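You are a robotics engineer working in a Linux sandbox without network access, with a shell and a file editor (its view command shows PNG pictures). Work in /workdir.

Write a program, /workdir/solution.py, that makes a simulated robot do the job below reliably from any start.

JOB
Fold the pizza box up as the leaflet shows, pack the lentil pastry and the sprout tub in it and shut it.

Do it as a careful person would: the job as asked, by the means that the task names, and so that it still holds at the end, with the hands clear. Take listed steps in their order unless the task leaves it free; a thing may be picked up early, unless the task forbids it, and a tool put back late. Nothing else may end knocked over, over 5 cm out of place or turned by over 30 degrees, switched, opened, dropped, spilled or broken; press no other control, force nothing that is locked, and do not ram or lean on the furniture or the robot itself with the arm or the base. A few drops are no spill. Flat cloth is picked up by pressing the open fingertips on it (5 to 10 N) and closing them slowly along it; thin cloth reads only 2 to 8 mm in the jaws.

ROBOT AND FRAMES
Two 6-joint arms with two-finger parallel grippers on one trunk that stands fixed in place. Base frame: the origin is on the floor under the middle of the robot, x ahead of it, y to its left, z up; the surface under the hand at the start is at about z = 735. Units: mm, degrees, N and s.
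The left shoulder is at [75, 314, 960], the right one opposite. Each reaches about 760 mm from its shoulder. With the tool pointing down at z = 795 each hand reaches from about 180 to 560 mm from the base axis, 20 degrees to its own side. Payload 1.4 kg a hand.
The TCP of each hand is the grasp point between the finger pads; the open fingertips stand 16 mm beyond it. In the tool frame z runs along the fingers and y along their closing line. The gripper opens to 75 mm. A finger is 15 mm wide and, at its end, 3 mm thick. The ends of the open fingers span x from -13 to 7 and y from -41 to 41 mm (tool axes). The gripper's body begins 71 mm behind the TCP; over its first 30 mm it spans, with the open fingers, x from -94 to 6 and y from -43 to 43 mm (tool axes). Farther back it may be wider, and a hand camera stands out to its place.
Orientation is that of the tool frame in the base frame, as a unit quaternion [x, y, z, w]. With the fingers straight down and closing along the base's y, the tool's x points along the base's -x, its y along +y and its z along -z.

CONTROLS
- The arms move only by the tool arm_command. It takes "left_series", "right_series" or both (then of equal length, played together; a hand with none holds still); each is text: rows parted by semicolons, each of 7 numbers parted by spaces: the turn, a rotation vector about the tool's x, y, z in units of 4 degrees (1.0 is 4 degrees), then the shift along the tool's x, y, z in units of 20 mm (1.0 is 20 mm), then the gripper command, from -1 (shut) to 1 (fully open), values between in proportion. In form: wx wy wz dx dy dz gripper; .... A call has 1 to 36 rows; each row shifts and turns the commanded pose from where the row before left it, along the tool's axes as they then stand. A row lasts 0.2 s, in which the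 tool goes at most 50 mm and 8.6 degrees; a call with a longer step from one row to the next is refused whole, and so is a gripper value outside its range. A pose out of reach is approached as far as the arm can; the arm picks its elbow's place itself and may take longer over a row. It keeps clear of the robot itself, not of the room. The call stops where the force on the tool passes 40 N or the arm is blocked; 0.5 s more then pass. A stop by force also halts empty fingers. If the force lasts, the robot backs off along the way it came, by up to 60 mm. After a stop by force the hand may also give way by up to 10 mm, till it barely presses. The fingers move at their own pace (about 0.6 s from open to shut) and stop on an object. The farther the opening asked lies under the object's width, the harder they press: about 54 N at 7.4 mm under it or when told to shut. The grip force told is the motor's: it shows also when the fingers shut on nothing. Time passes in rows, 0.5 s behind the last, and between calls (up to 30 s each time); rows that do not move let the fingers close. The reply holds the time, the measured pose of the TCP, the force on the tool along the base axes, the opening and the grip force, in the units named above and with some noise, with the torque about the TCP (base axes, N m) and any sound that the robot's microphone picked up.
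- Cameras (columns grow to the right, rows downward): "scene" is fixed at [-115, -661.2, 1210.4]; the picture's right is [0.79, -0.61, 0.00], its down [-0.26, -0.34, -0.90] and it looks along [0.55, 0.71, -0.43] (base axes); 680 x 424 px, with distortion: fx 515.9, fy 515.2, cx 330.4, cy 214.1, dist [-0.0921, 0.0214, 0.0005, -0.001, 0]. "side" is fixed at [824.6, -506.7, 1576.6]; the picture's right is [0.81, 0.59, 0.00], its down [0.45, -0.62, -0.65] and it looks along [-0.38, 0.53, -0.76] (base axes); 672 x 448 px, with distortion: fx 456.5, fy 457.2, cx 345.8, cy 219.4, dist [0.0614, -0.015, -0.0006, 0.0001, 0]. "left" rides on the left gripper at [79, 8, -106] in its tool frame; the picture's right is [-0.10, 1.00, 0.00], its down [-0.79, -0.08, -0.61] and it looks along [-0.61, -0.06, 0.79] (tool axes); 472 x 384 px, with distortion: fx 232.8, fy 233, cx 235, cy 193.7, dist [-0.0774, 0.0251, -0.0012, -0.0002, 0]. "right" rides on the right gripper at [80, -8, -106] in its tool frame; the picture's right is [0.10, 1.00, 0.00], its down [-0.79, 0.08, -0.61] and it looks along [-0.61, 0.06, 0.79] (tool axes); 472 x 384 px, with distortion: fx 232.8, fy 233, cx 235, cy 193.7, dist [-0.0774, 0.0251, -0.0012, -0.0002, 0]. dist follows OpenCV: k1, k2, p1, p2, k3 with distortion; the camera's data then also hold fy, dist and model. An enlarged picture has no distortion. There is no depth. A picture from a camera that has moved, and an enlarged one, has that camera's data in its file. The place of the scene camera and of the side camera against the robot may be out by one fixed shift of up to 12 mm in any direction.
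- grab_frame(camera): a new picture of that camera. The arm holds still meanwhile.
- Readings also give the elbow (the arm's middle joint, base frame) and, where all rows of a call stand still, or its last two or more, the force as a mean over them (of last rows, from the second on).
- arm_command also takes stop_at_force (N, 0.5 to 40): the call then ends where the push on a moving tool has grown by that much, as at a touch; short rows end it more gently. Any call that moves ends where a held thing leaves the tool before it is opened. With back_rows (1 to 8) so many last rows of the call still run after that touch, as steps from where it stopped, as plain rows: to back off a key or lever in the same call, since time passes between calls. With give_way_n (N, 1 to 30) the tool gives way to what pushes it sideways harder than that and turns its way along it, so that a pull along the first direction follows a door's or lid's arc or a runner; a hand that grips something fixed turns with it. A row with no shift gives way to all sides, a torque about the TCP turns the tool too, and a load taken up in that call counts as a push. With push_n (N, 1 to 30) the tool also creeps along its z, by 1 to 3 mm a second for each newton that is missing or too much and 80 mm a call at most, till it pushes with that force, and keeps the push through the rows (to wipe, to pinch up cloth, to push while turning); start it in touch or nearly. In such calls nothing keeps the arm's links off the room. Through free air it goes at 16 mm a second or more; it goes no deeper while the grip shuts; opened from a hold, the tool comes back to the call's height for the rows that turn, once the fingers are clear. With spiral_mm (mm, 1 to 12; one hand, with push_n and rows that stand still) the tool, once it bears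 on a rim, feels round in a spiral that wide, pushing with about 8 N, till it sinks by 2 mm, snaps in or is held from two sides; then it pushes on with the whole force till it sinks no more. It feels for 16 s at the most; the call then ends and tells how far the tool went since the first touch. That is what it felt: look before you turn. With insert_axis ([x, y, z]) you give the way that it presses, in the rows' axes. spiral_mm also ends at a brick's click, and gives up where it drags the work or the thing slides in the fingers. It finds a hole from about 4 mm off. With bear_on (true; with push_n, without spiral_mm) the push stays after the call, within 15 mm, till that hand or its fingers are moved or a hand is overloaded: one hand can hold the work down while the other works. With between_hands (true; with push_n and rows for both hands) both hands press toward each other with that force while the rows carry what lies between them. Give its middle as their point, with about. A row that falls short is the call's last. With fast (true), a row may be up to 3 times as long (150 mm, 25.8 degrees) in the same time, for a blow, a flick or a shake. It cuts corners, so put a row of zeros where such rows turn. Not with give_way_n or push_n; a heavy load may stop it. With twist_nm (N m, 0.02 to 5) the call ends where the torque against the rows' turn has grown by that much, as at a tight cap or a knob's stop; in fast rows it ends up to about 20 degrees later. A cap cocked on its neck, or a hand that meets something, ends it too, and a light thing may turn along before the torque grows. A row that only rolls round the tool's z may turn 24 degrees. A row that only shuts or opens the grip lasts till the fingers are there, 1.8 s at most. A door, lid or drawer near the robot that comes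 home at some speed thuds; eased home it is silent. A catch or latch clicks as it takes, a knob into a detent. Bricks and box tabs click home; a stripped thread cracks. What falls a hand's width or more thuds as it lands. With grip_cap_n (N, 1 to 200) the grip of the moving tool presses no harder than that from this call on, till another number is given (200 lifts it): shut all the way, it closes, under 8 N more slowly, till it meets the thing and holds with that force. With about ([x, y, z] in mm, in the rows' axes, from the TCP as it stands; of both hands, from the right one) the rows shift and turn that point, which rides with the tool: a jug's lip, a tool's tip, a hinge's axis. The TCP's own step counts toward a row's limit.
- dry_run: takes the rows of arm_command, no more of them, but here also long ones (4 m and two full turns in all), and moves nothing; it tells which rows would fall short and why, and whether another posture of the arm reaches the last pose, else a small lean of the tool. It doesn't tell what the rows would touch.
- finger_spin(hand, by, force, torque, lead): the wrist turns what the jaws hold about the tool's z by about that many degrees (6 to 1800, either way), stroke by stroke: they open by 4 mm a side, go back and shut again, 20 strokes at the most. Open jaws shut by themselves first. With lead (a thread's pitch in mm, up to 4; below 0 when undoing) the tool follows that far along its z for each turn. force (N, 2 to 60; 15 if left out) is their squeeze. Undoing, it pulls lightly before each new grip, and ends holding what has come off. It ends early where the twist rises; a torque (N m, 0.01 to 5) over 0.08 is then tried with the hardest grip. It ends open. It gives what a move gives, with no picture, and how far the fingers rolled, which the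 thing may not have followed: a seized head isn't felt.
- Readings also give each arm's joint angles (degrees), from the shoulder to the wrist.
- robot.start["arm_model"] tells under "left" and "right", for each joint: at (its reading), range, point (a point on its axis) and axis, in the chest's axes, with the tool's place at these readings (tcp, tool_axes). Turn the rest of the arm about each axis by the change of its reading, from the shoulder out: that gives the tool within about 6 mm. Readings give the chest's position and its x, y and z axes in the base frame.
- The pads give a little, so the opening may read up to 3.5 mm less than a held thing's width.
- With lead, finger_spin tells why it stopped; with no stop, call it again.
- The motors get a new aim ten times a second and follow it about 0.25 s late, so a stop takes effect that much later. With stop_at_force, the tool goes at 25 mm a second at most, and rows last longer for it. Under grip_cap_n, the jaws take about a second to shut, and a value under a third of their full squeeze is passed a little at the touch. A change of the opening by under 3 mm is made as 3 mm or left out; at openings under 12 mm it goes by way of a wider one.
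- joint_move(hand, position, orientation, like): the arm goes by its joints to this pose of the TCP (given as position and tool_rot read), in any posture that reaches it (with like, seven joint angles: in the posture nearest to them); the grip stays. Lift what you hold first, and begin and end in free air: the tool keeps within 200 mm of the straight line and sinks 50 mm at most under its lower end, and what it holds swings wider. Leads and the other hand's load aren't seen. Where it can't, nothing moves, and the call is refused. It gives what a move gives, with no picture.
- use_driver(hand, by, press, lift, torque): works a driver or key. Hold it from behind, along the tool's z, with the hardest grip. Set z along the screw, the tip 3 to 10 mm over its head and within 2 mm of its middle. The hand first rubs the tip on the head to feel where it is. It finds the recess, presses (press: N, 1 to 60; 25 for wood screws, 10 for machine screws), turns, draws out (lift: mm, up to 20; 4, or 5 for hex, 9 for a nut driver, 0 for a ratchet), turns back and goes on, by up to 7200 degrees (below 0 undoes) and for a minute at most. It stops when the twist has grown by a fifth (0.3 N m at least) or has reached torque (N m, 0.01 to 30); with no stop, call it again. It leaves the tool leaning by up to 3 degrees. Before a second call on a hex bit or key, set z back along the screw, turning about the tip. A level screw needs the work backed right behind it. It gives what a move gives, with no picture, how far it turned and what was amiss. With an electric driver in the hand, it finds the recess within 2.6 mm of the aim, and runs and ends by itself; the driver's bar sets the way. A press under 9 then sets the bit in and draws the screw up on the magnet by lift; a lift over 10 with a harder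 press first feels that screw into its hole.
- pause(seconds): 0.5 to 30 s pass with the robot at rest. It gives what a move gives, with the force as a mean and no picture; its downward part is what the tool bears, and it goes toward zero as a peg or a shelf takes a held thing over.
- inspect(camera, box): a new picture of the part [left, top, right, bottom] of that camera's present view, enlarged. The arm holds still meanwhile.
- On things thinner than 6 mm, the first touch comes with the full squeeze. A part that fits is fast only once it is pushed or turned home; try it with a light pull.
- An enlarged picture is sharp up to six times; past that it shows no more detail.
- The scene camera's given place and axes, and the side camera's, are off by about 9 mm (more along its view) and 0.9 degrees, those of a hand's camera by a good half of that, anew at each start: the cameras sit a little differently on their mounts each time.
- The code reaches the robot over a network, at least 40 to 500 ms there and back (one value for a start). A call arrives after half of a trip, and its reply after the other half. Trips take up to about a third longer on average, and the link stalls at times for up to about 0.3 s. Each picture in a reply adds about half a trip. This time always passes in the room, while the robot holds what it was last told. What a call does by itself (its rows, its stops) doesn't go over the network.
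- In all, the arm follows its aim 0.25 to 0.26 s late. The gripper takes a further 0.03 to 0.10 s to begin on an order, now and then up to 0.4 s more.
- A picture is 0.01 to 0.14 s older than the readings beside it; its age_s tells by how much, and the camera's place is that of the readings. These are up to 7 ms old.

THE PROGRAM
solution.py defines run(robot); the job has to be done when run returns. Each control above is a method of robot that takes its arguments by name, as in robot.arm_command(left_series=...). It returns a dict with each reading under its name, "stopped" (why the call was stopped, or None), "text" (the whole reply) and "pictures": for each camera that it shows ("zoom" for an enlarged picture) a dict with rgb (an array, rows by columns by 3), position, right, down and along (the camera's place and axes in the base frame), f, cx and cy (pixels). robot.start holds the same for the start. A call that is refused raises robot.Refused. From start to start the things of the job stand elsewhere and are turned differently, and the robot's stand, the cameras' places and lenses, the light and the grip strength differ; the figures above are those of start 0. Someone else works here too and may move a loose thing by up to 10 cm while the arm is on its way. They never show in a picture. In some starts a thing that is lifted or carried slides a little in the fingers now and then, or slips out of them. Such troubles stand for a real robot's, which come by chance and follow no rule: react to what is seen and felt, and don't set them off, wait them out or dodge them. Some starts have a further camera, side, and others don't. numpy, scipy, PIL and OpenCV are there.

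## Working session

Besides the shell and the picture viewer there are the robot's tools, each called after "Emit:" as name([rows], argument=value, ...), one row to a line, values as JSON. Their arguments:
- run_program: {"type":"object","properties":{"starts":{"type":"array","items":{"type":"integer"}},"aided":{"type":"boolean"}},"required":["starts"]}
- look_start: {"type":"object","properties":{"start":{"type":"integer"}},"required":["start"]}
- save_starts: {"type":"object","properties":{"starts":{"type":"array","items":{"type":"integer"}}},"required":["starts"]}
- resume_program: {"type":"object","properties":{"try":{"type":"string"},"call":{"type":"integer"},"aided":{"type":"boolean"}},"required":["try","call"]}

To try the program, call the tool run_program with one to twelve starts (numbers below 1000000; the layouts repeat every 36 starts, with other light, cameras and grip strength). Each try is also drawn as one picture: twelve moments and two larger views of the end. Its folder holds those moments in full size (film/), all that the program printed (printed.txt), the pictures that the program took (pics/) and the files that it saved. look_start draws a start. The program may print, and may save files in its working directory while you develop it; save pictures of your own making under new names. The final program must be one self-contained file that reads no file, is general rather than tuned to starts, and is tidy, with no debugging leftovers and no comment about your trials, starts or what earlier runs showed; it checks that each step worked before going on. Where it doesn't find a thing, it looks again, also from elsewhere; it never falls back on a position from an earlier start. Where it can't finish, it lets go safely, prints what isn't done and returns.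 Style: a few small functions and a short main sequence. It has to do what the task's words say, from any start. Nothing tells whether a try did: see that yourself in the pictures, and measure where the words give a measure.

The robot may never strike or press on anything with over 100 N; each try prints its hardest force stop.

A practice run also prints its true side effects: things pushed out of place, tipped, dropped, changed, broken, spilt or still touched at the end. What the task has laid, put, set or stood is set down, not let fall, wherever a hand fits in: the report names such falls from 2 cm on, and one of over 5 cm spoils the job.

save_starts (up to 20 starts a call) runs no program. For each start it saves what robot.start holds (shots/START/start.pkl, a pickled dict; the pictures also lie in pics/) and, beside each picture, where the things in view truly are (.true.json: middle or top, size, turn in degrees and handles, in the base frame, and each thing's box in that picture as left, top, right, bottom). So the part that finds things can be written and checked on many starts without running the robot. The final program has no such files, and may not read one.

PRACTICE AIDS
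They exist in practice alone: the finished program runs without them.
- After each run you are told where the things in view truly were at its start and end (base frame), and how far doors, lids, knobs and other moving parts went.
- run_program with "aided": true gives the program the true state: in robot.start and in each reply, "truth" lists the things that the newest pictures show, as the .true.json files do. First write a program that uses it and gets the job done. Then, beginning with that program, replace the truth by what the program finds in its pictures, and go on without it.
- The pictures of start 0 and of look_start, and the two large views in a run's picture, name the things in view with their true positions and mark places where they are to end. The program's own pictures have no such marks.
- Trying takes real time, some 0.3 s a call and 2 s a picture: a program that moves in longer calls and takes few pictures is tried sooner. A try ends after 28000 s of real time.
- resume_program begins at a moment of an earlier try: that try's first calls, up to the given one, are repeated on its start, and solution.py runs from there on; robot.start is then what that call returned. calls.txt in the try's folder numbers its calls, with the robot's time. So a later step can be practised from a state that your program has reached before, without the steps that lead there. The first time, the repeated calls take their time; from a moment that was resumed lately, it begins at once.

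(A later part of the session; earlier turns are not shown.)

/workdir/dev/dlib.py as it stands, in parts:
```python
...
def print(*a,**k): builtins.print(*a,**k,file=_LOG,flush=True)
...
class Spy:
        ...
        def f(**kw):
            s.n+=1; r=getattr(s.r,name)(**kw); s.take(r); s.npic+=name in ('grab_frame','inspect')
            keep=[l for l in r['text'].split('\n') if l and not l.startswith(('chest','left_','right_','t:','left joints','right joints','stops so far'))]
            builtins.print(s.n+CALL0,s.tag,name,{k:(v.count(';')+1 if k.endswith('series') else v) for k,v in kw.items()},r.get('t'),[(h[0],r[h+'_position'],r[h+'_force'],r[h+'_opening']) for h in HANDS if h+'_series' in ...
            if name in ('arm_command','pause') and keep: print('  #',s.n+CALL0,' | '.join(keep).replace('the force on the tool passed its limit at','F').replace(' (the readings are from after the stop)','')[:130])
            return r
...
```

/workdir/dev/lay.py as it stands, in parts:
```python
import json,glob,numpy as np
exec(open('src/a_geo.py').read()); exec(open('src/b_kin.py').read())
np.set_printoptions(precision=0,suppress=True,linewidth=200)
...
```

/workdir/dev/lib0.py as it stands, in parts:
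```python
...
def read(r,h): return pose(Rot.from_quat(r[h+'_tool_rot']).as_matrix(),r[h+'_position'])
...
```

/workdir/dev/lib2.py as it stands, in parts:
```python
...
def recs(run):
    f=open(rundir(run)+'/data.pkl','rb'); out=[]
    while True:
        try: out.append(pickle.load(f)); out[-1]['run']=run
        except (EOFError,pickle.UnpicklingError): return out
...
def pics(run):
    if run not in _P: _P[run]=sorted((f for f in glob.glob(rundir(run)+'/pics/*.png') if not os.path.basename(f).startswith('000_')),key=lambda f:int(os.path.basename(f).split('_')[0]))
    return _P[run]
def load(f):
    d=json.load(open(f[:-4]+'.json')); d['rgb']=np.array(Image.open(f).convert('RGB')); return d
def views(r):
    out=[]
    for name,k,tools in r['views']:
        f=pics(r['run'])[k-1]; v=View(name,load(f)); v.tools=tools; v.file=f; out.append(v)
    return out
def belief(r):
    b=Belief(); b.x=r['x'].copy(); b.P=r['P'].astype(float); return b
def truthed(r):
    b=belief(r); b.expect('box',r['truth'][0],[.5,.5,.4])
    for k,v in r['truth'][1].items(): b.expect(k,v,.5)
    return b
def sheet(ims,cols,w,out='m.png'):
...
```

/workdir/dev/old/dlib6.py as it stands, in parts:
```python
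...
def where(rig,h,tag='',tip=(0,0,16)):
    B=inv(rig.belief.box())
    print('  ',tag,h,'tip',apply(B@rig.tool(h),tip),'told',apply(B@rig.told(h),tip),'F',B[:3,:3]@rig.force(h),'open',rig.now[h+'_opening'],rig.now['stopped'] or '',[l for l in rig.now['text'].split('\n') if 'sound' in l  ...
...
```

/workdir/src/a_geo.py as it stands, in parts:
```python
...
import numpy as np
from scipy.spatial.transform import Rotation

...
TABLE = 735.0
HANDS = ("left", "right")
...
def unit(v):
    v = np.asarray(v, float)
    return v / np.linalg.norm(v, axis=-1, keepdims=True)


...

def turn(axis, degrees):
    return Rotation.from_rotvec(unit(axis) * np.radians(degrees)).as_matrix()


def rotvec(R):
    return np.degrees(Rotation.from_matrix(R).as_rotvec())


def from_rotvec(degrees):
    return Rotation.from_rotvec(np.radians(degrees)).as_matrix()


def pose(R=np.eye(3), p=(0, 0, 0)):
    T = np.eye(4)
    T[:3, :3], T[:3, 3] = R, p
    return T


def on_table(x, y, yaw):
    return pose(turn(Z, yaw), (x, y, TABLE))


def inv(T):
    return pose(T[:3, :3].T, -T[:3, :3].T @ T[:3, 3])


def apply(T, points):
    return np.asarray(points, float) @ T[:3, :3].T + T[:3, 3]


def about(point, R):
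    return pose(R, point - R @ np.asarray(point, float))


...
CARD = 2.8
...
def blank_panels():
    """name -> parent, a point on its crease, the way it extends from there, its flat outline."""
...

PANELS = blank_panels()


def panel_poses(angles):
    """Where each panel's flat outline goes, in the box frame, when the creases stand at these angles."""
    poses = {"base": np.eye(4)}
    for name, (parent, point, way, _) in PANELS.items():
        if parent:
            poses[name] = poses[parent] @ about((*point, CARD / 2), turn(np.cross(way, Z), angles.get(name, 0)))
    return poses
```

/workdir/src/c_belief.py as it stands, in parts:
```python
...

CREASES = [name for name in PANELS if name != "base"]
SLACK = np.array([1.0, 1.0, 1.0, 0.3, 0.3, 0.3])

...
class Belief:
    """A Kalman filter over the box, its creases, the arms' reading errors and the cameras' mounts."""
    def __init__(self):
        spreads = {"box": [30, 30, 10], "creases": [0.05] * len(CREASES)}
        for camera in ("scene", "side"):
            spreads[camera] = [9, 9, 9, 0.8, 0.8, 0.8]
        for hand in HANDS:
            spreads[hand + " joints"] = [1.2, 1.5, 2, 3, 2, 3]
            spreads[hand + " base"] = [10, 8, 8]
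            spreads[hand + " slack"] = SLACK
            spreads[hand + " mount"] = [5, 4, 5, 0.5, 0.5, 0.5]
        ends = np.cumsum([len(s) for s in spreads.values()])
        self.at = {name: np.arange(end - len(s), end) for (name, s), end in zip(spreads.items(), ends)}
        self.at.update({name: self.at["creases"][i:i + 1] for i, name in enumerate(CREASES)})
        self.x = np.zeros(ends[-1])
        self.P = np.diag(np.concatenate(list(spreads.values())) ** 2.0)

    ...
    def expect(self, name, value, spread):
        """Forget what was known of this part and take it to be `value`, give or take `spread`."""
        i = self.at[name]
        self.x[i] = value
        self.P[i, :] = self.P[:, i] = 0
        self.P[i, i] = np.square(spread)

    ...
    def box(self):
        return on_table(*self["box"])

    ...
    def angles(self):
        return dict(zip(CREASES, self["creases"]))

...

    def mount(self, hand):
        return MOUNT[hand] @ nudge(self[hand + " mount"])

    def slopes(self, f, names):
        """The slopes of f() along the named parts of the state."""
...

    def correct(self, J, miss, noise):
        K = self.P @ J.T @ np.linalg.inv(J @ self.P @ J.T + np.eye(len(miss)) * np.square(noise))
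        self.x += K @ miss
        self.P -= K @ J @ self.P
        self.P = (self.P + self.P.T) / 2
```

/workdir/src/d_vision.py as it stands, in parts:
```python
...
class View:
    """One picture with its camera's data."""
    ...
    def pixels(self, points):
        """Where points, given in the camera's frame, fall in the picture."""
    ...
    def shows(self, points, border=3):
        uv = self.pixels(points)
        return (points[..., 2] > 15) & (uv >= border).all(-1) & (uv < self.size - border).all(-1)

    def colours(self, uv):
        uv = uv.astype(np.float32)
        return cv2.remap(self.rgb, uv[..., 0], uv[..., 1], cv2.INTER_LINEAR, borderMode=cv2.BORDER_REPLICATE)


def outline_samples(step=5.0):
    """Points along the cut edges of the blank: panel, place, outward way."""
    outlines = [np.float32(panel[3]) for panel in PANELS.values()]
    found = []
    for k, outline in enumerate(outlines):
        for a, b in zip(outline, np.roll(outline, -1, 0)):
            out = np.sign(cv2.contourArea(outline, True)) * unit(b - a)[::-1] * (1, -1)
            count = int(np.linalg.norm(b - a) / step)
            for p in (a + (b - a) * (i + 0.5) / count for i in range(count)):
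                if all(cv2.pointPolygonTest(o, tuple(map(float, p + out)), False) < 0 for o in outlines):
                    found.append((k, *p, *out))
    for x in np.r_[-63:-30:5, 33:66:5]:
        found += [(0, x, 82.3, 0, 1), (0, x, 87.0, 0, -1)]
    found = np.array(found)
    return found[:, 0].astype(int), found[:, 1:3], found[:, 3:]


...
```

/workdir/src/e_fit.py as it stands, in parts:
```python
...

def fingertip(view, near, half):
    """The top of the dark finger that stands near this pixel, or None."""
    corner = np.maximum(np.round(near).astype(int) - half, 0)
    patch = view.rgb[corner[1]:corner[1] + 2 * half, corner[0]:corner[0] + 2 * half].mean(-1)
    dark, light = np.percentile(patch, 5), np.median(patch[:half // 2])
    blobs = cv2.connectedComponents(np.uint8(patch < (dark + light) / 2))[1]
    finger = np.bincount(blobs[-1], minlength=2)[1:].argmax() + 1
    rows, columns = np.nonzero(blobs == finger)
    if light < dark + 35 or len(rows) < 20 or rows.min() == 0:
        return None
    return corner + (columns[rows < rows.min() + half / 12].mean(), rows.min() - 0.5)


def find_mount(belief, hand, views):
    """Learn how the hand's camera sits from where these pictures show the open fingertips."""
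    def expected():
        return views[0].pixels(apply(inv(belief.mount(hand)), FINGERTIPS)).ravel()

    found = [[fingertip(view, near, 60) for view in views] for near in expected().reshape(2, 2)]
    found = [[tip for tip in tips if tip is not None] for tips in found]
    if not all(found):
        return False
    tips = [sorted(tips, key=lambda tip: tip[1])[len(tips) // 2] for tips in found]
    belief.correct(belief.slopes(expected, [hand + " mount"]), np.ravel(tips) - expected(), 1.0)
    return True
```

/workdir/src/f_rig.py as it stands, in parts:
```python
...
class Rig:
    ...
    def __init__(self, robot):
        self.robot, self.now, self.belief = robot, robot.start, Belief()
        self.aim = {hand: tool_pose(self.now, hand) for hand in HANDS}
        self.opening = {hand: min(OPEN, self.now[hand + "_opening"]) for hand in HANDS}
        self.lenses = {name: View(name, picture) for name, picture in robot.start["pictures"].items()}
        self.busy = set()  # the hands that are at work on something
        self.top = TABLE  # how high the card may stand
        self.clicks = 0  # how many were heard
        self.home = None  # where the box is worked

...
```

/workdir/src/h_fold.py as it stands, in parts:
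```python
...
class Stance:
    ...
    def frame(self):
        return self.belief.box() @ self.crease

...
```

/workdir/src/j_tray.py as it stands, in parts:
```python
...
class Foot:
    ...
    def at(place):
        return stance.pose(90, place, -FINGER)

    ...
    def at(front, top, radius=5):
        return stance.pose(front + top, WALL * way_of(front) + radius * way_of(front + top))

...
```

View /workdir/dev/m.png

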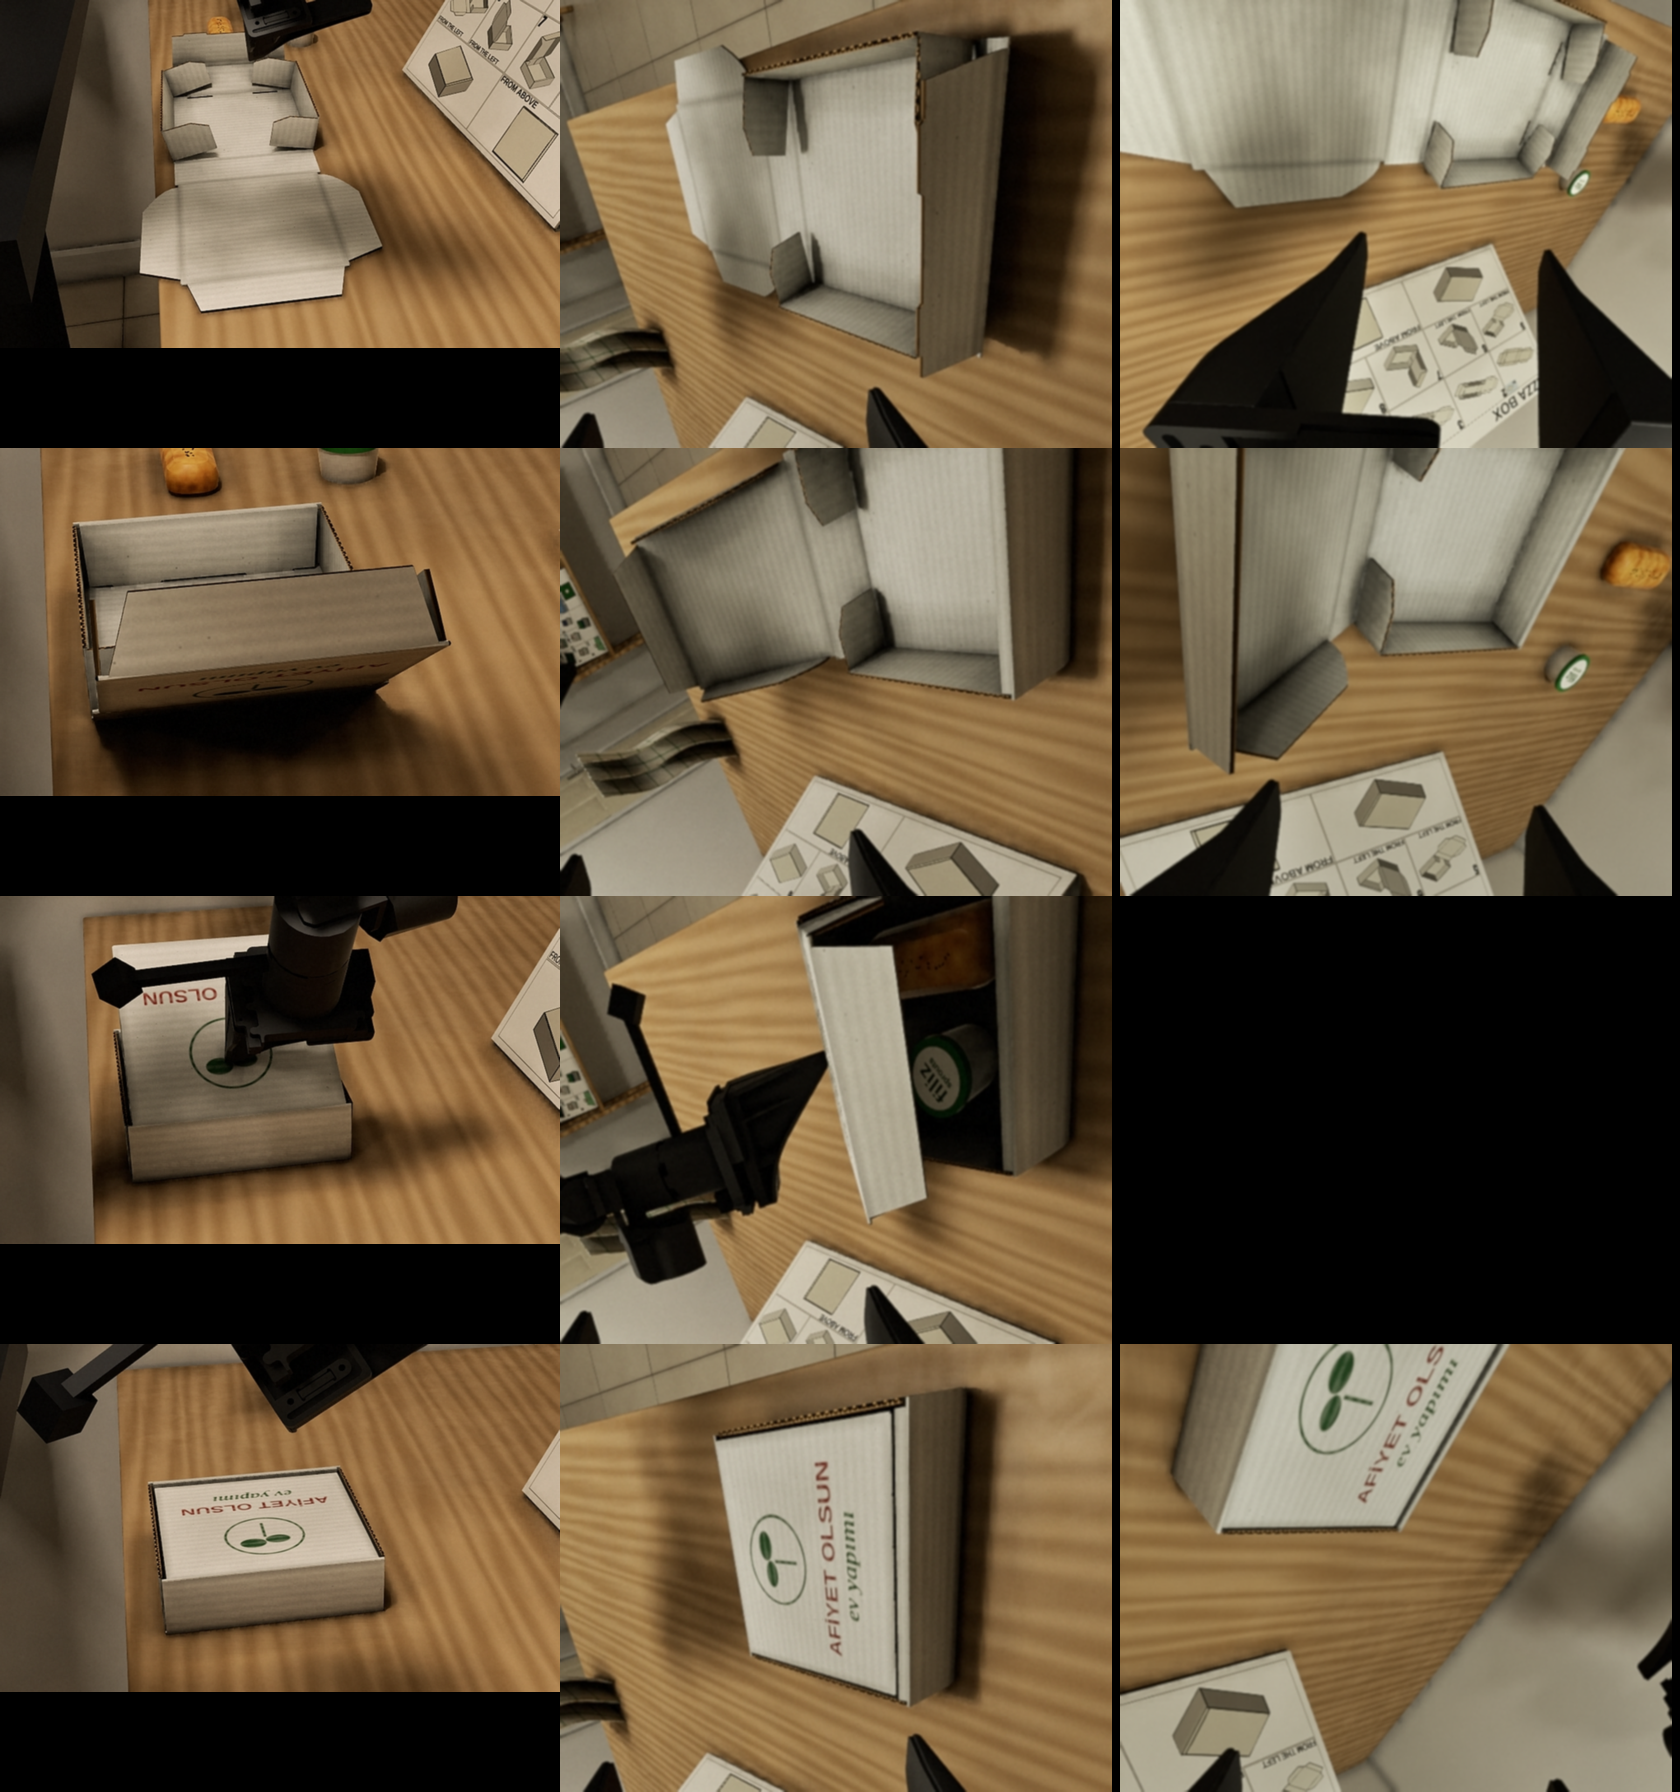

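```bash
cd /workdir; cp -r src dev/old/src_c8; python3 - <<'E'
s=open('src/a_geo.py').read()
s=s.replace('''def turn(axis, degrees):
    return Rotation.from_rotvec(unit(axis) * np.radians(degrees)).as_matrix()


def rotvec(R):
    return np.degrees(Rotation.from_matrix(R).as_rotvec())


def from_rotvec(degrees):
    return Rotation.from_rotvec(np.radians(degrees)).as_matrix()
''','''def from_rotvec(degrees):
    return cv2.Rodrigues(np.radians(degrees))[0]


def turn(axis, degrees):
    return from_rotvec(unit(axis) * degrees)


def rotvec(R):
    return np.degrees(Rotation.from_matrix(R).as_rotvec())
''')
s=s.replace('''PANELS = blank_panels()
''','''PANELS = blank_panels()
CREASES = [name for name in PANELS if name != "base"]
HINGES = {name: (np.array([*PANELS[name][1], CARD / 2]), np.cross(PANELS[name][2], Z)) for name in CREASES}
''')
s=s.replace('''    for name, (parent, point, way, _) in PANELS.items():
        if parent:
            poses[name] = poses[parent] @ about((*point, CARD / 2), turn(np.cross(way, Z), angles.get(name, 0)))
''','''    for name, (point, axis) in HINGES.items():
        poses[name] = poses[PANELS[name][0]] @ about(point, from_rotvec(axis * angles[name]))
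''')
open('src/a_geo.py','w').write(s)
s=open('src/c_belief.py').read()
s=s.replace('CREASES = [name for name in PANELS if name != "base"]\n','')
s=s.replace('''        spreads = {"box": [30, 30, 10], "creases": [0.05] * len(CREASES)}
        for camera in ("scene", "side"):
            spreads[camera] = [9, 9, 9, 0.8, 0.8, 0.8]
''','''        spreads = {"box": [30, 30, 10], "creases": [0.05] * len(CREASES), "scene": [9, 9, 9, 0.8, 0.8, 0.8]}
''')
open('src/c_belief.py','w').write(s)
s=open('src/f_rig.py').read()
s=s.replace('''{name: View(name, picture) for name, picture in robot.start["pictures"].items()}''','''{name: View(name, robot.start["pictures"][name]) for name in ("scene", *HANDS)}''')
open('src/f_rig.py','w').write(s)

s=open('src/d_vision.py').read()
a=s.index('def outline_samples')
s=s[:a]+'''def outline_samples(step=6.0):
    """Points along the outlines of all panels: panel, place, outward way, and whether the card is cut there."""
    outlines = [np.float32(panel[3]) for panel in PANELS.values()]
    found = []
    for k, outline in enumerate(outlines):
        for a, b in zip(outline, np.roll(outline, -1, 0)):
            out = np.sign(cv2.contourArea(outline, True)) * unit(b - a)[::-1] * (1, -1)
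            count = int(np.linalg.norm(b - a) / step)
            for p in (a + (b - a) * (i + 0.5) / count for i in range(count)):
                cut = all(cv2.pointPolygonTest(other, tuple(p + out), False) < 0 for other in outlines)
                found.append((k, *p, CARD / 2, *out, 0, cut))
    found = np.array(found)
    return found[:, 0].astype(int), found[:, 1:4], found[:, 4:7], found[:, 7] > 0


def half_planes(outline):
    """Rows (a, b, c) with a x + b y + c >= 0 all over the inside of a flat outline."""
    hull = np.pad(cv2.convexHull(np.float32(outline))[:, 0], ((0, 0), (0, 1)), constant_values=1)
    return np.resize(np.cross(hull, np.roll(hull, -1, 0)), (10, 3))


def lineage(name):
    return [] if name == "base" else [name] + lineage(PANELS[name][0])


EDGE_PANEL, EDGE_POINT, EDGE_OUT, EDGE_CUT = outline_samples()
BOUNDS = np.array([half_planes(panel[3]) for panel in PANELS.values()])
CARRIED = {crease: np.array([crease in lineage(name) for name in PANELS])[EDGE_PANEL] for crease in CREASES}
WOOD = 0.35  # how blue the table looks beside level card


def shade(way):
    """How bright a face that looks this way is beside a level one."""
    return 0.6 + 0.4 * way[..., 2]


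def dot(a, b):
    return (a * b).sum(-1)


def card_hits(poses, eye, points):
    """For each panel and each ray from the eye through a point: how many mm beyond that point they meet."""
    start = np.einsum("kji,kj->ki", poses[:, :3, :3], eye - poses[:, :3, 3])[:, None]
    rays = (points - eye) @ poses[:, :3, :3]
    share = (CARD / 2 - start[..., 2]) / (rays[..., 2] + 1e-9)
    met = start + share[..., None] * rays
    met[..., 2] = 1
    inside = (met @ BOUNDS.transpose(0, 2, 1) >= 0).all(-1) & (share > 0)
    return np.where(inside, (share - 1) * np.linalg.norm(points - eye, axis=1), np.inf)


class Edges:
    """The edges of the card that a picture should show, each as a step up or down in the blue."""

    def __init__(self, view, seen, angles, chosen=None):
        self.view, self.poses = view, panel_poses(angles)
        i = np.arange(len(EDGE_PANEL)) if chosen is None else np.flatnonzero(chosen)
        poses, eye = np.array(list(self.poses.values())), inv(seen)[:3, 3]
        facing = np.sign(dot(eye - poses[:, :3, 3], poses[:, :3, 2]) - CARD / 2)
        normals, own = poses[:, :3, 2] * facing[:, None], EDGE_PANEL[i]
        out, middle = (np.einsum("nij,nj->ni", poses[own, :3, :3], v[i]) for v in (EDGE_OUT, EDGE_POINT))
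        middle += poses[own, :3, 3]
        sight = unit(eye - middle)
        aside = unit(out * dot(sight, normals[own])[:, None] - normals[own] * dot(sight, out)[:, None])
        cut_face = EDGE_CUT[i] & (dot(sight, out) > 0.3)
        bare = EDGE_CUT[i] | (dot(sight, out) > 0)
        points = middle + np.where(bare[:, None], normals[own], aside) * CARD / 2
        hits = card_hits(poses, eye, points + aside * 1.5)
        hits[own, np.arange(len(i))] = np.inf
        behind = np.where(np.isinf(hits.min(0)), WOOD, shade(normals)[hits.argmin(0)])
        step = np.log(shade(normals)[own] / np.where(cut_face, 0.3 * shade(out), behind))
        keep = ((hits.min(0) > np.where(EDGE_CUT[i], 0, -6)) & (EDGE_CUT[i] | (facing[own] < 0)) & (np.abs(step) > 0.25)
                & (dot(sight, normals[own]) > 0.08) & (points[:, 2] > 1) & view.shows(apply(seen, points)))
        self.index, self.points, self.aside, self.sign = i[keep], points[keep], aside[keep], np.sign(step[keep])
        self.lone = np.isinf(hits.min(0))[keep]
        self.uv = view.pixels(apply(seen, self.points))
        self.across = view.pixels(apply(seen, self.points + self.aside)) - self.uv

    def steps(self, reach):
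        """Offsets in mm across the edges, and how strongly the picture steps there; NaN beside the black robot."""
        offsets = np.arange(-reach - 6, reach + 6.1, 0.5)
        colour = self.view.colours(self.uv[:, None] + self.across[:, None] * offsets[:, None])
        before, after = colour[:, 10:-14, 2], colour[:, 14:-10, 2]
        steps = self.sign[:, None] * (before - after) / (np.maximum(before, after) + 20)
        black = ndimage.minimum_filter1d(colour.max(-1) < 40, 11)
        steps[ndimage.maximum_filter1d(black, 21)[:, 12:-12]] = np.nan
        return offsets[12:-12], steps
'''
s=s.replace('''        uv = uv.astype(np.float32)
        return cv2.remap(self.rgb, uv[..., 0], uv[..., 1], cv2.INTER_LINEAR, borderMode=cv2.BORDER_REPLICATE)
''','''        if not uv.size:
            return np.zeros((*uv.shape[:-1], 3))
        return cv2.remap(self.rgb, uv.astype(np.float32), None, cv2.INTER_LINEAR, borderMode=cv2.BORDER_REPLICATE)
''')
open('src/d_vision.py','w').write(s)
s=open('src/a_geo.py').read()
s=s.replace("from scipy.spatial","from scipy import ndimage\nfrom scipy.spatial")
open('src/a_geo.py','w').write(s)

s=open('src/e_fit.py').read()
a=s.index('def fingertip')
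s='''

# ---------------------------------------------------------------- fitting the box to pictures

FINGERTIPS = np.array([[5.7, -40.0, 16.5], [5.7, 40.0, 16.5]])
CLEAR_STEP = 0.12


def seen_by(belief, view):
    """The box's pose in the camera's frame."""
    return inv(belief.camera(view)) @ belief.box()


def edge_misses(belief, view, parts, reach, chosen):
    """How many mm the picture's edges lie beside the believed ones, and the slopes of those along the state."""
    seen = seen_by(belief, view)
    edges = Edges(view, seen, belief.angles(), chosen)
    offsets, steps = edges.steps(reach)
    steps = np.nan_to_num(steps)
    k = np.clip(np.argmax(steps * np.exp(-0.5 * (offsets / reach) ** 2), 1), 1, len(offsets) - 2)
    a, b, c = (steps[np.arange(len(k)), k + d] for d in (-1, 0, 1))
    miss = offsets[k] + 0.5 * np.clip(0.5 * (a - c) / np.minimum(a - 2 * b + c, -1e-6), -1, 1)

    def moved():
        D = inv(seen) @ seen_by(belief, view)
        return np.r_[D[:3, 3], np.radians(rotvec(D[:3, :3]))]

    J = np.c_[edges.aside, np.cross(edges.points, edges.aside)] @ belief.slopes(moved, parts)
    for name, (point, axis) in HINGES.items():
        swing = np.cross(edges.poses[name][:3, :3] @ axis, edges.points - apply(edges.poses[name], point))
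        J[:, belief.at[name][0]] = np.radians(dot(swing, edges.aside)) * CARRIED[name][edges.index]
    return miss[b > CLEAR_STEP], J[b > CLEAR_STEP]


def fit(belief, views, reaches, learn=False, chosen=None):
    """Correct the belief so that the card's edges lie on those of the pictures; with `learn`, the hands too."""
    x0, P0 = belief.x.copy(), belief.P.copy()
    for reach in reaches:
        found = [edge_misses(belief, view, belief.bearing_on(view, learn), reach, chosen) for view in views]
        miss, J = map(np.concatenate, zip(*found))
        step = belief.x - x0
        miss += J @ step
        for k in range(10):
            scale = max(0.7, reach * 0.6 * 0.75 ** k)
            weight = 1 / (1 + ((miss - J @ step) / scale) ** 2) ** 2 / max(1.5, reach) ** 2
            P = np.linalg.solve(np.eye(len(x0)) + P0 @ (J.T * weight) @ J, P0)
            step = P @ J.T @ (weight * miss)
        belief.x, belief.P = x0 + step, (P + P.T) / 2


def agreement(view, seen, angles, chosen=None, reach=1.5):
    """For each edge that the picture should show: from 0, where it is not there, to 1, where it clearly is."""
    steps = Edges(view, seen, angles, chosen).steps(reach)[1].max(1)
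    return np.clip(steps[~np.isnan(steps)] / CLEAR_STEP - 0.5, 0, 1)


def locate(belief, view, radius, yaws):
    """Search the table for the outline of the card, and correct the belief by where the picture has it."""
    edges = Edges(view, seen_by(belief, view), belief.angles())
    keep = np.flatnonzero(edges.lone & (edges.sign > 0))[::2]
    points = np.concatenate([edges.points[keep] + edges.aside[keep] * mm for mm in (-7, 7)])
    to_camera, steps = inv(belief.camera(view)), np.arange(-radius, radius + 1, 10)
    places = belief["box"] + np.array(list(product(steps, steps, yaws)))
    scores = []
    for some in np.array_split(places, len(places) // 500 + 1):
        spots = np.array([apply(to_camera @ on_table(*place), points) for place in some])
        colour = view.colours(view.pixels(spots))
        white = np.clip((colour[..., 2] / (colour[..., 0] + 10) - 0.45) / 0.2, 0, 1)
        white[~view.shows(spots) | (colour.max(-1) < 40)] = np.nan
        scores += list(np.nansum(white[:, :len(keep)] - white[:, len(keep):], 1))
    best = to_camera @ on_table(*places[np.argmax(scores)])
    marks = np.array(list(product((-90, 90), (-140, 90), [0])))

    def bearings(seen):
        return unit(apply(seen, marks)).ravel()

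    for _ in range(2):
        J = belief.slopes(lambda: bearings(seen_by(belief, view)), belief.bearing_on(view, True))
        belief.correct(J, bearings(best) - bearings(seen_by(belief, view)), 12 / np.linalg.norm(best[:3, 3]))


'''+s[a:]
open('src/e_fit.py','w').write(s)
s=open('src/c_belief.py').read()
s=s.replace('''    def mount(self, hand):''','''    def bearing_on(self, view, learn):
        """The parts of the state that a picture is to correct."""
        own = [name for name in self.at if name.startswith(view.name)]
        return ["box"] + (own if learn or view.name not in HANDS else [view.name + " slack"])

    def mount(self, hand):''')
open('src/c_belief.py','w').write(s)
E
cd dev; python3 - <<'E'
s=open('lib2.py').read()
s=s.replace('''    b=Belief(); b.x=r['x'].copy(); b.P=r['P'].astype(float); return b''','''    b=Belief(); k=np.arange(len(r['x']))
    if len(k)>len(b.x): k=np.delete(k,np.arange(23,29))
    b.x=r['x'][k].copy(); b.P=r['P'][np.ix_(k,k)].astype(float); return b''')
s=s.replace("f=pics(r['run'])[k-1];","if name=='side': continue\n        f=pics(r['run'])[k-1];")
s+='''
def draw(b,v,col=None):
    e=Edges(v,seen_by(b,v),b.angles()); im=np.uint8(np.clip(v.rgb,0,255)).copy(); im=cv2.resize(im,None,fx=2,fy=2); s=e.steps(1.5)[1].max(1)
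    for p,q,g in zip(e.uv,s,e.sign): cv2.circle(im,tuple(np.round((p+.25)*2).astype(int)),2,(0,0,255) if np.isnan(q) else (255,0,0) if q<.12 else (0,200,0) if g>0 else (0,255,255),-1)
    return im
def qual(b,v): 
    a=agreement(v,seen_by(b,v),b.angles()); return '%d/%d'%(a.sum(),len(a))
'''
open('lib2.py','w').write(s)
E
cat > v1.py <<'E'
from lib2 import *
import time
for n in range(36):
    st=pickle.load(open(f'/workdir/shots/{n}/start.pkl','rb')); T={t['name']:t for f in glob.glob(f'/workdir/shots/{n}/pics/*.true.json') for t in json.load(open(f))['things']}
    t=T['pizza box']; tr=np.array([*t['centre'][:2],t['yaw']%360-180])
    b=Belief(); b.expect('box',(450,-130,0),[200,200,30]); v=View('scene',st['pictures']['scene']); t0=time.time()
    locate(b,v,180,np.arange(-33,34,3)); c=b['box']-tr; t1=time.time()
    fit(b,[v],(12,8,5,3,2)); print(n,tr,c,b['box']-tr,qual(b,v),'%.1f %.1f'%(t1-t0,time.time()-t1),end=' | ' if n%2==0 else '\n')
E
python3 v1.py
```

```text
0 [458. -24. -13.] [3.8 9.5 1.6] [-11.7  -1.8   0.5] 139/293 2.0 0.0 | 1 [ 508. -192.   -3.] [ 2.1 43.1  3. ] [ 1.8 37.5  2.4] 98/328 2.1 0.0
2 [ 405. -171.   -7.] [17.4 23.6 -2.2] [-6.5 15.3 -0.5] 168/209 1.9 0.0 | 3 [443. -20.   3.] [49.8 14.1 -5.9] [49.7 19.6 -5.4] 77/284 1.9 0.0
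4 [452. -78.  -1.] [26.7 -4.  -1.9] [ 9.9 -9.4 -1.3] 247/303 2.0 0.0 | 5 [ 515. -180.   -2.] [ -2.8 -38.1   2.1] [ 12.8 -14.9   0. ] 272/295 2.0 0.0
6 [447. -69. -11.] [-25.8 -19.    2.3] [-19.   -8.4   0.5] 301/328 2.0 0.0 | 7 [ 469. -141.  -19.] [-7.3 20.9  1.3] [-14.5  -4.9   0.1] 316/328 2.1 0.0
8 [459. -26.  -3.] [  1.7 -11.1   0.1] [ 1.5 -6.9 -0.3] 263/294 1.9 0.0 | 9 [ 395. -236.   10.] [16.1 18.9 -0.6] [ 3.6 -0.2 -0.6] 278/294 1.9 0.0
10 [408. -42.   9.] [ 2.7  5.3 -0.3] [-14.5  -5.    1.3] 263/287 1.8 0.0 | 11 [462. -93.  -5.] [-9.1  5.3 -3.9] [ 3.4 13.6 -2. ] 155/231 1.8 0.0
12 [501. -88.  12.] [-0.5  0.4 -0.5] [-4.2  4.9  0.5] 247/293 1.8 0.0 | 13 [ 473. -244.   -6.] [-10.  -21.9  -0. ] [-2.4  1.4  0.3] 283/309 1.8 0.0
14 [383. -71.  13.] [-19.3   4.7   1.7] [-5.3 22.1  1.2] 272/295 1.8 0.0 | 15 [456. -83.  -8.] [-15.2  22.8  -0.7] [-14.4  36.7   0.2] 114/323 2.0 0.0
16 [442. -81.  11.] [-10.5  35.2  -2.5] [-12.   26.    0.7] 292/309 1.9 0.0 | 17 [444. -94.  12.] [-32.1 -12.1  -0.2] [-22.9   4.6   0.5] 273/292 1.9 0.0
18 [ 476. -174.    9.] [-5.2 27.7  0. ] [-7.3 10.8  0.2] 283/300 1.9 0.0 | 19 [ 367. -239.    1.] [-23.4   5.2   2. ] [-6.2 16.5  0.6] 223/268 1.9 0.0
20 [ 457. -226.   -2.] [-26.9  -4.2   2. ] [-22.3 -11.8   0.7] 293/309 2.0 0.0 | 21 [474. -83. -20.] [-13.6  12.    2.8] [-9.7 -0.7  1.1] 287/317 2.1 0.0
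22 [ 409. -186.   -3.] [31.2 56.4  0. ] [24.8 48.2 -0.6] 104/309 1.9 0.0 | 23 [ 477. -187.    2.] [4.  8.1 1. ] [-14.   -4.9  -0.4] 281/292 1.9 0.0
24 [ 463. -129.  -18.] [-16.  -8.  -0.] [-9.4  2.   0.5] 272/317 1.9 0.0 | 25 [ 452. -132.    2.] [-1.9 12.   1. ] [-13.8   1.4   1.1] 282/295 1.9 0.0
26 [ 457. -185.    6.] [40.9 93.6 -0.3] [36.  84.6 -0.9] 103/291 2.0 0.0 | 27 [489. -32.   2.] [-21.  -22.3  -2. ] [ -7.2 -13.5  -0.3] 180/263 1.9 0.0
28 [421. -85.   7.] [38.  12.  -4.1] [29.2  8.4 -4.4] 137/272 1.9 0.0 | 29 [ 430. -190.    2.] [29.9 60.  -2. ] [10.3 40.1 -0.6] 148/294 1.9 0.0
30 [457. -28.  -2.] [ -8.4 -17.9   2. ] [ 3.8 -7.4  0.1] 221/237 1.9 0.0 | 31 [ 528. -180.   -9.] [17.5 50.2  0.3] [21.2 51.9 -0.4] 119/302 1.9 0.0
32 [417. -25.  -5.] [-1.4 16.5 -0.5] [ 0.2 -2.6 -0.8] 248/300 1.9 0.0 | 33 [ 432. -132.   -3.] [-31.3  13.    0. ] [-28.3  -5.8   1.2] 287/326 2.0 0.0
34 [409. -45.   8.] [2.  0.1 0.7] [-1.4 -0.6  0.9] 269/287 1.9 0.0 | 35 [ 425. -177.    7.] [16.   8.1 -0.9] [17.3  9.5 -0.1] 274/295 1.9 0.0
```

```bash
cd /workdir/dev; cat > v2.py <<'E'
from lib2 import *
ims=[]
for n in (0,1,3,11,22,26):
    st=pickle.load(open(f'/workdir/shots/{n}/start.pkl','rb'))
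    b=Belief(); b.expect('box',(450,-130,0),[200,200,30]); v=View('scene',st['pictures']['scene'])
    locate(b,v,180,np.arange(-33,34,3)); im=draw(b,v); e=Edges(v,seen_by(b,v),b.angles()); c=(e.uv.mean(0)*2).astype(int)
    ims.append(im[max(0,c[1]-220):c[1]+220,max(0,c[0]-300):c[0]+300]); 
sheet(ims,3,520)
E
python3 v2.py
```

```text
(no output)
```

View /workdir/dev/m.png

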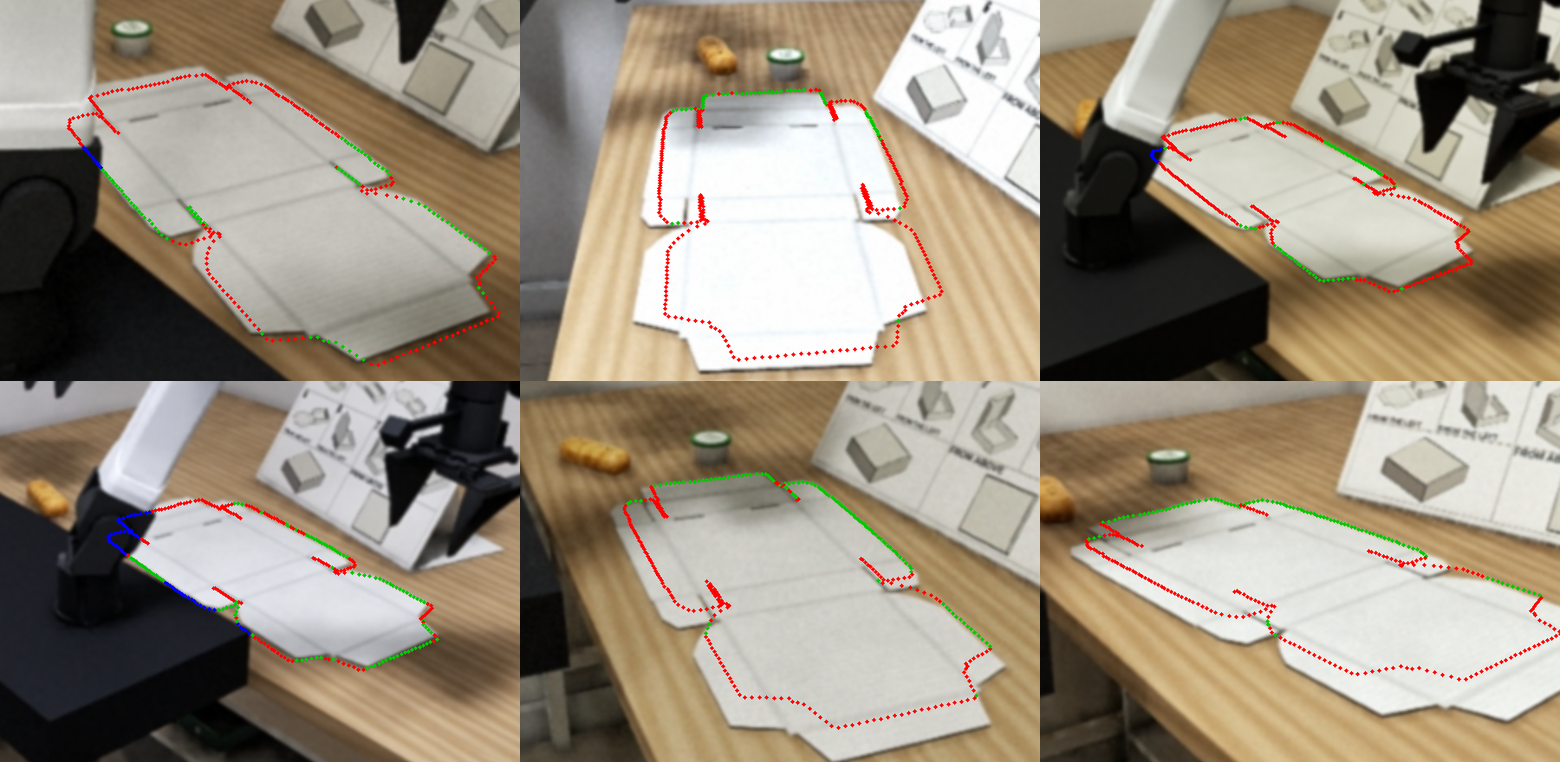

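```bash
cd /workdir; python3 - <<'E'
s=open('src/e_fit.py').read()
a=s.index('def locate'); b=s.index('    best = to_camera')
s=s[:a]+'''def probes(belief, view):
    """Points in the box frame that should show white card, with 1, or the table round it, with -1."""
    eye, poses = inv(seen_by(belief, view))[:3, 3], np.array(list(panel_poses(belief.angles()).values()))
    grid = np.stack(np.meshgrid(np.arange(-400.0, 400, 16), np.arange(-600.0, 500, 16), [0]), -1)[:, :, 0]
    hits = card_hits(poses, eye, grid.reshape(-1, 3))
    up = (poses[:, 2, 2] * np.sign(dot(eye - poses[:, :3, 3], poses[:, :3, 2])))[hits.argmin(0)].reshape(grid.shape[:2])
    beyond = hits.min(0).reshape(up.shape)
    card = np.isfinite(beyond)
    rim = ndimage.binary_dilation(card, iterations=2) & ~ndimage.binary_erosion(card, iterations=2) & (~card | (up > -0.3))
    return (grid + unit(grid - eye) * np.where(card, beyond, 0)[..., None])[rim], np.where(card, 1, -1)[rim]


def locate(belief, view, radius, yaws):
    """Search the table for the card, and correct the belief by where the picture has it."""
    points, signs = probes(belief, view)
    to_camera, steps = inv(belief.camera(view)), np.arange(-radius, radius + 1, 12)
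    places = belief["box"] + np.array(list(product(steps, steps, yaws)))

    def paleness(places):
        spots = np.array([apply(to_camera @ on_table(*place), points) for place in places])
        colour = view.colours(view.pixels(spots))
        return np.where(view.shows(spots) & (colour.max(-1) > 40), colour[..., 2] / (colour[..., 0] + 10), np.nan)

    wood, card = np.nanpercentile(np.append(paleness(places[::37]), WOOD), (15, 90))
    scores = [np.nansum(signs * np.clip((paleness(some) - wood) / (card - wood + 0.01) - 0.5, -0.3, 0.3), 1)
              for some in np.array_split(places, len(places) // 500 + 1)]
'''+s[b:].replace('np.argmax(scores)','np.concatenate(scores).argmax()')
a=s.index('    for _ in range(2):\n        J = belief.slopes(lambda: bearings'); b=s.index('def fingertip')
s=s[:a]+'''    belief.correct(lambda: bearings(seen_by(belief, view)), belief.bearing_on(view, True), bearings(best),
                   12 / np.linalg.norm(best[:3, 3]))


'''+s[b:]
s=s.replace('belief.correct(belief.slopes(expected, [hand + " mount"]), np.ravel(tips) - expected(), 1.0)','belief.correct(expected, [hand + " mount"], np.ravel(tips), 1.0)')
open('src/e_fit.py','w').write(s)
s=open('src/c_belief.py').read()
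a=s.index('    def correct')
s=s[:a]+'''    def correct(self, f, names, measured, noise):
        """Take in a measurement of f(), which depends on the named parts of the state."""
        x0 = self.x.copy()
        for _ in range(4):
            J = self.slopes(f, names)
            K = self.P @ J.T @ np.linalg.inv(J @ self.P @ J.T + np.eye(len(J)) * noise ** 2)
            self.x = x0 + K @ (measured - f() + J @ (self.x - x0))
        P = self.P - K @ J @ self.P
        self.P = (P + P.T) / 2
'''
open('src/c_belief.py','w').write(s)
E
cd dev; sed -i 's/fit(b,\[v\],(12,8,5,3,2)); print(n,tr,c,/fit(b,[v],(16,12,8,5,3,2)); print(n,v.pose[:3,3].astype(int),c.astype(int),/; s/,.%.1f %.1f.%(t1-t0,time.time()-t1)//' v1.py; time python3 v1.py
```

```text
0 [-115 -661 1210] [14 24 -1] [-9.4  8.7  0.5] 245/292 | 1 [ 437 -983 1168] [-10  38   0] [-3.2 15.9  0.2] 293/328
2 [-195 -778 1093] [ 9 17  1] [-7.2 13.6 -0.2] 171/208 | 3 [ -278 -1006  1331] [51 29 -3] [50.8 30.7 -0.7] 100/278
4 [  -5 -769 1258] [21  7 -1] [  7.4 -15.   -0.6] 285/303 | 5 [   2 -822 1247] [ -5 -45   2] [ 13.4 -18.3   0. ] 273/295
6 [ 299 -859 1151] [-21 -25   0] [-18.6  -8.3   0.5] 302/328 | 7 [ 284 -901 1208] [-7 22  1] [-14.5  -5.1   0.1] 316/328
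8 [ 909 -778 1215] [-8  2  0] [  3.  -10.2  -0.7] 281/294 | 9 [   67 -1060  1140] [20 24 -1] [ 3.5 -0.2 -0.6] 278/294
10 [ -18 -812 1094] [5 6 2] [-15.6  -4.2   1.4] 263/287 | 11 [-442 -969 1320] [-12   9   0] [-1.2  8.4 -1.1] 166/232
12 [ -162 -1051  1355] [-4  4  0] [-4.6  5.   0.5] 247/293 | 13 [  106 -1021  1090] [-22 -27   3] [-1.3  0.8  0.2] 283/309
14 [   8 -853 1229] [-16 -11   1] [-4.7 23.2  1.1] 274/295 | 15 [  279 -1239  1154] [-18  66   2] [-24.2   4.1   0.9] 277/324
16 [ 331 -934 1078] [-15  32   0] [-13.4  26.4   0.8] 292/309 | 17 [ 164 -943 1067] [-29 -12   0] [-22.4   4.5   0.5] 273/292
18 [ 284 -981 1136] [-1 20  0] [-8.1 11.1  0.2] 283/300 | 19 [ -149 -1291  1248] [-22   5   1] [-8.1 17.6  0.7] 223/268
20 [  214 -1034  1106] [-30  -9   2] [-22.4 -11.8   0.7] 293/309 | 21 [ 376 -882 1125] [-12  11   2] [-8.7 -0.7  1.1] 287/317
22 [  77 -947 1157] [29 44  0] [ 9.8 11.9 -0. ] 159/309 | 23 [ -48 -833 1204] [-3  9 -1] [-12.6  -6.2  -0.6] 280/291
24 [ -137 -1124  1261] [-24 -24   0] [-9.2  2.2  0.5] 272/317 | 25 [-130 -741 1243] [-2 13  0] [-13.8   1.3   1.1] 282/295
26 [   4 -909 1067] [28 31  0] [16.9 28.3  0.6] 117/292 | 27 [-414 -855 1377] [-16 -16   0] [ -5.9 -15.4  -0.3] 180/263
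28 [-113 -787 1112] [28 13 -1] [ 9.8  4.8 -0.4] 216/245 | 29 [-119 -855 1215] [32 24 -1] [8.4 5.9 0. ] 283/295
30 [-115 -693 1076] [ 3 -7  0] [ 5.3 -8.3 -0. ] 221/237 | 31 [ -19 -794 1232] [28 37  0] [-2.3  3.4 -0.2] 288/303
32 [ 704 -813 1212] [-2 36  0] [ 2.  14.8 -0.3] 215/300 | 33 [  264 -1271  1203] [-29  13   0] [-28.6  -5.8   1.2] 287/326
34 [ -13 -810 1087] [ 4 -2  0] [-1.7 -0.3  1. ] 269/287 | 35 [-112 -819 1270] [13  0 -1] [17.4  9.4 -0.1] 274/295
real	1m2.745s
user	1m2.113s
sys	0m6.520s
```

```bash
cd /workdir/dev; cat > v3.py <<'E'
from lib2 import *
for run in ('068_start7','068_start13','068_start14','068_start27','068_start31','068_start9'):
    R=recs(run); last=max(i for i,r in enumerate(R) if r['kind']=='cal'); out={h:[] for h in HANDS}
    for r in R[last:]:
        if r['kind']!='survey': continue
        for v in views(r):
            if v.name=='scene': continue
            b=truthed(r); b.expect('box',r['truth'][0],[6,6,2]); b.expect(v.name+' slack',0,SLACK); b.P[:]=np.diag(np.diag(b.P))
            fit(b,[v],(8,5,3,2)); a=agreement(v,seen_by(b,v),b.angles()); q=a.mean()
            s=seen_by(b,v); b.expect(v.name+' slack',0,SLACK); t=b.camera(v)@s
            out[v.name].append([*(t[:3,3]-(*r['truth'][0][:2],TABLE)),*rotvec(t[:3,:3]@on_table(*r['truth'][0])[:3,:3].T),q,len(a)])
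    for h in HANDS:
        o=np.array(out[h]); print(run[4:],h[0],len(o),'med',np.median(o[:,:6],0),'sd',o[:,:6].std(0),'q',np.percentile(o[:,6],[0,20,50]).round(2).tolist(),int(o[:,7].min()))
E
time python3 v3.py
```

```text
start7 l 33 med [-5.8  2.  -1.8  0.2  0.4  0.3] sd [1.2 0.7 0.4 0.1 0.2 0.2] q [0.54, 0.73, 0.93] 102
start7 r 35 med [-4.2 -1.3 -2.3 -0.3  0.2  0.3] sd [1.1 1.2 0.7 0.1 0.1 0.3] q [0.28, 0.73, 0.89] 166
start13 l 47 med [-5.4  3.7 -2.4  0.3  0.2  0. ] sd [2.  1.4 1.  0.1 0.1 0.3] q [0.3, 0.61, 0.91] 98
start13 r 46 med [-3.1 -2.2 -1.9 -0.3  0.1 -0.2] sd [0.9 1.1 0.7 0.1 0.1 0.2] q [0.65, 0.81, 0.98] 37
start14 l 37 med [-3.4  2.3 -1.7  0.2  0.2 -0. ] sd [0.5 0.7 0.3 0.  0.  0.2] q [0.86, 0.91, 0.93] 233
start14 r 37 med [-8.  -4.8 -2.7 -0.4  0.2 -0. ] sd [1.4 1.1 0.9 0.2 0.1 0.3] q [0.36, 0.73, 0.89] 172
start27 l 32 med [-5.5  5.7 -0.7  0.1  0.  -0.2] sd [1.4 3.3 0.6 0.1 0.  0.4] q [0.14, 0.31, 0.49] 186
start27 r 35 med [-7.  -3.2 -1.9 -0.3  0.2 -0.2] sd [1.5 1.4 0.8 0.1 0.1 0.4] q [0.21, 0.7, 0.78] 161
start31 l 46 med [-4.9  5.3 -3.   0.5  0.2  0.2] sd [1.9 1.8 1.3 0.2 0.2 0.4] q [0.3, 0.42, 0.82] 138
start31 r 45 med [-5.7 -5.  -2.1 -0.4  0.1 -0.1] sd [2.2 2.  1.1 0.2 0.1 0.4] q [0.25, 0.41, 0.81] 67
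start9 l 33 med [-7.7  5.1 -2.2  0.3  0.3  0. ] sd [1.3 2.2 1.1 0.1 0.2 0.3] q [0.22, 0.53, 0.87] 166
start9 r 36 med [-2.3  1.8  1.   0.2  0.1  0.2] sd [0.5 0.6 0.7 0.1 0.  0.3] q [0.55, 0.7, 0.79] 155
real	0m20.237s
user	0m39.052s
sys	0m0.496s
```

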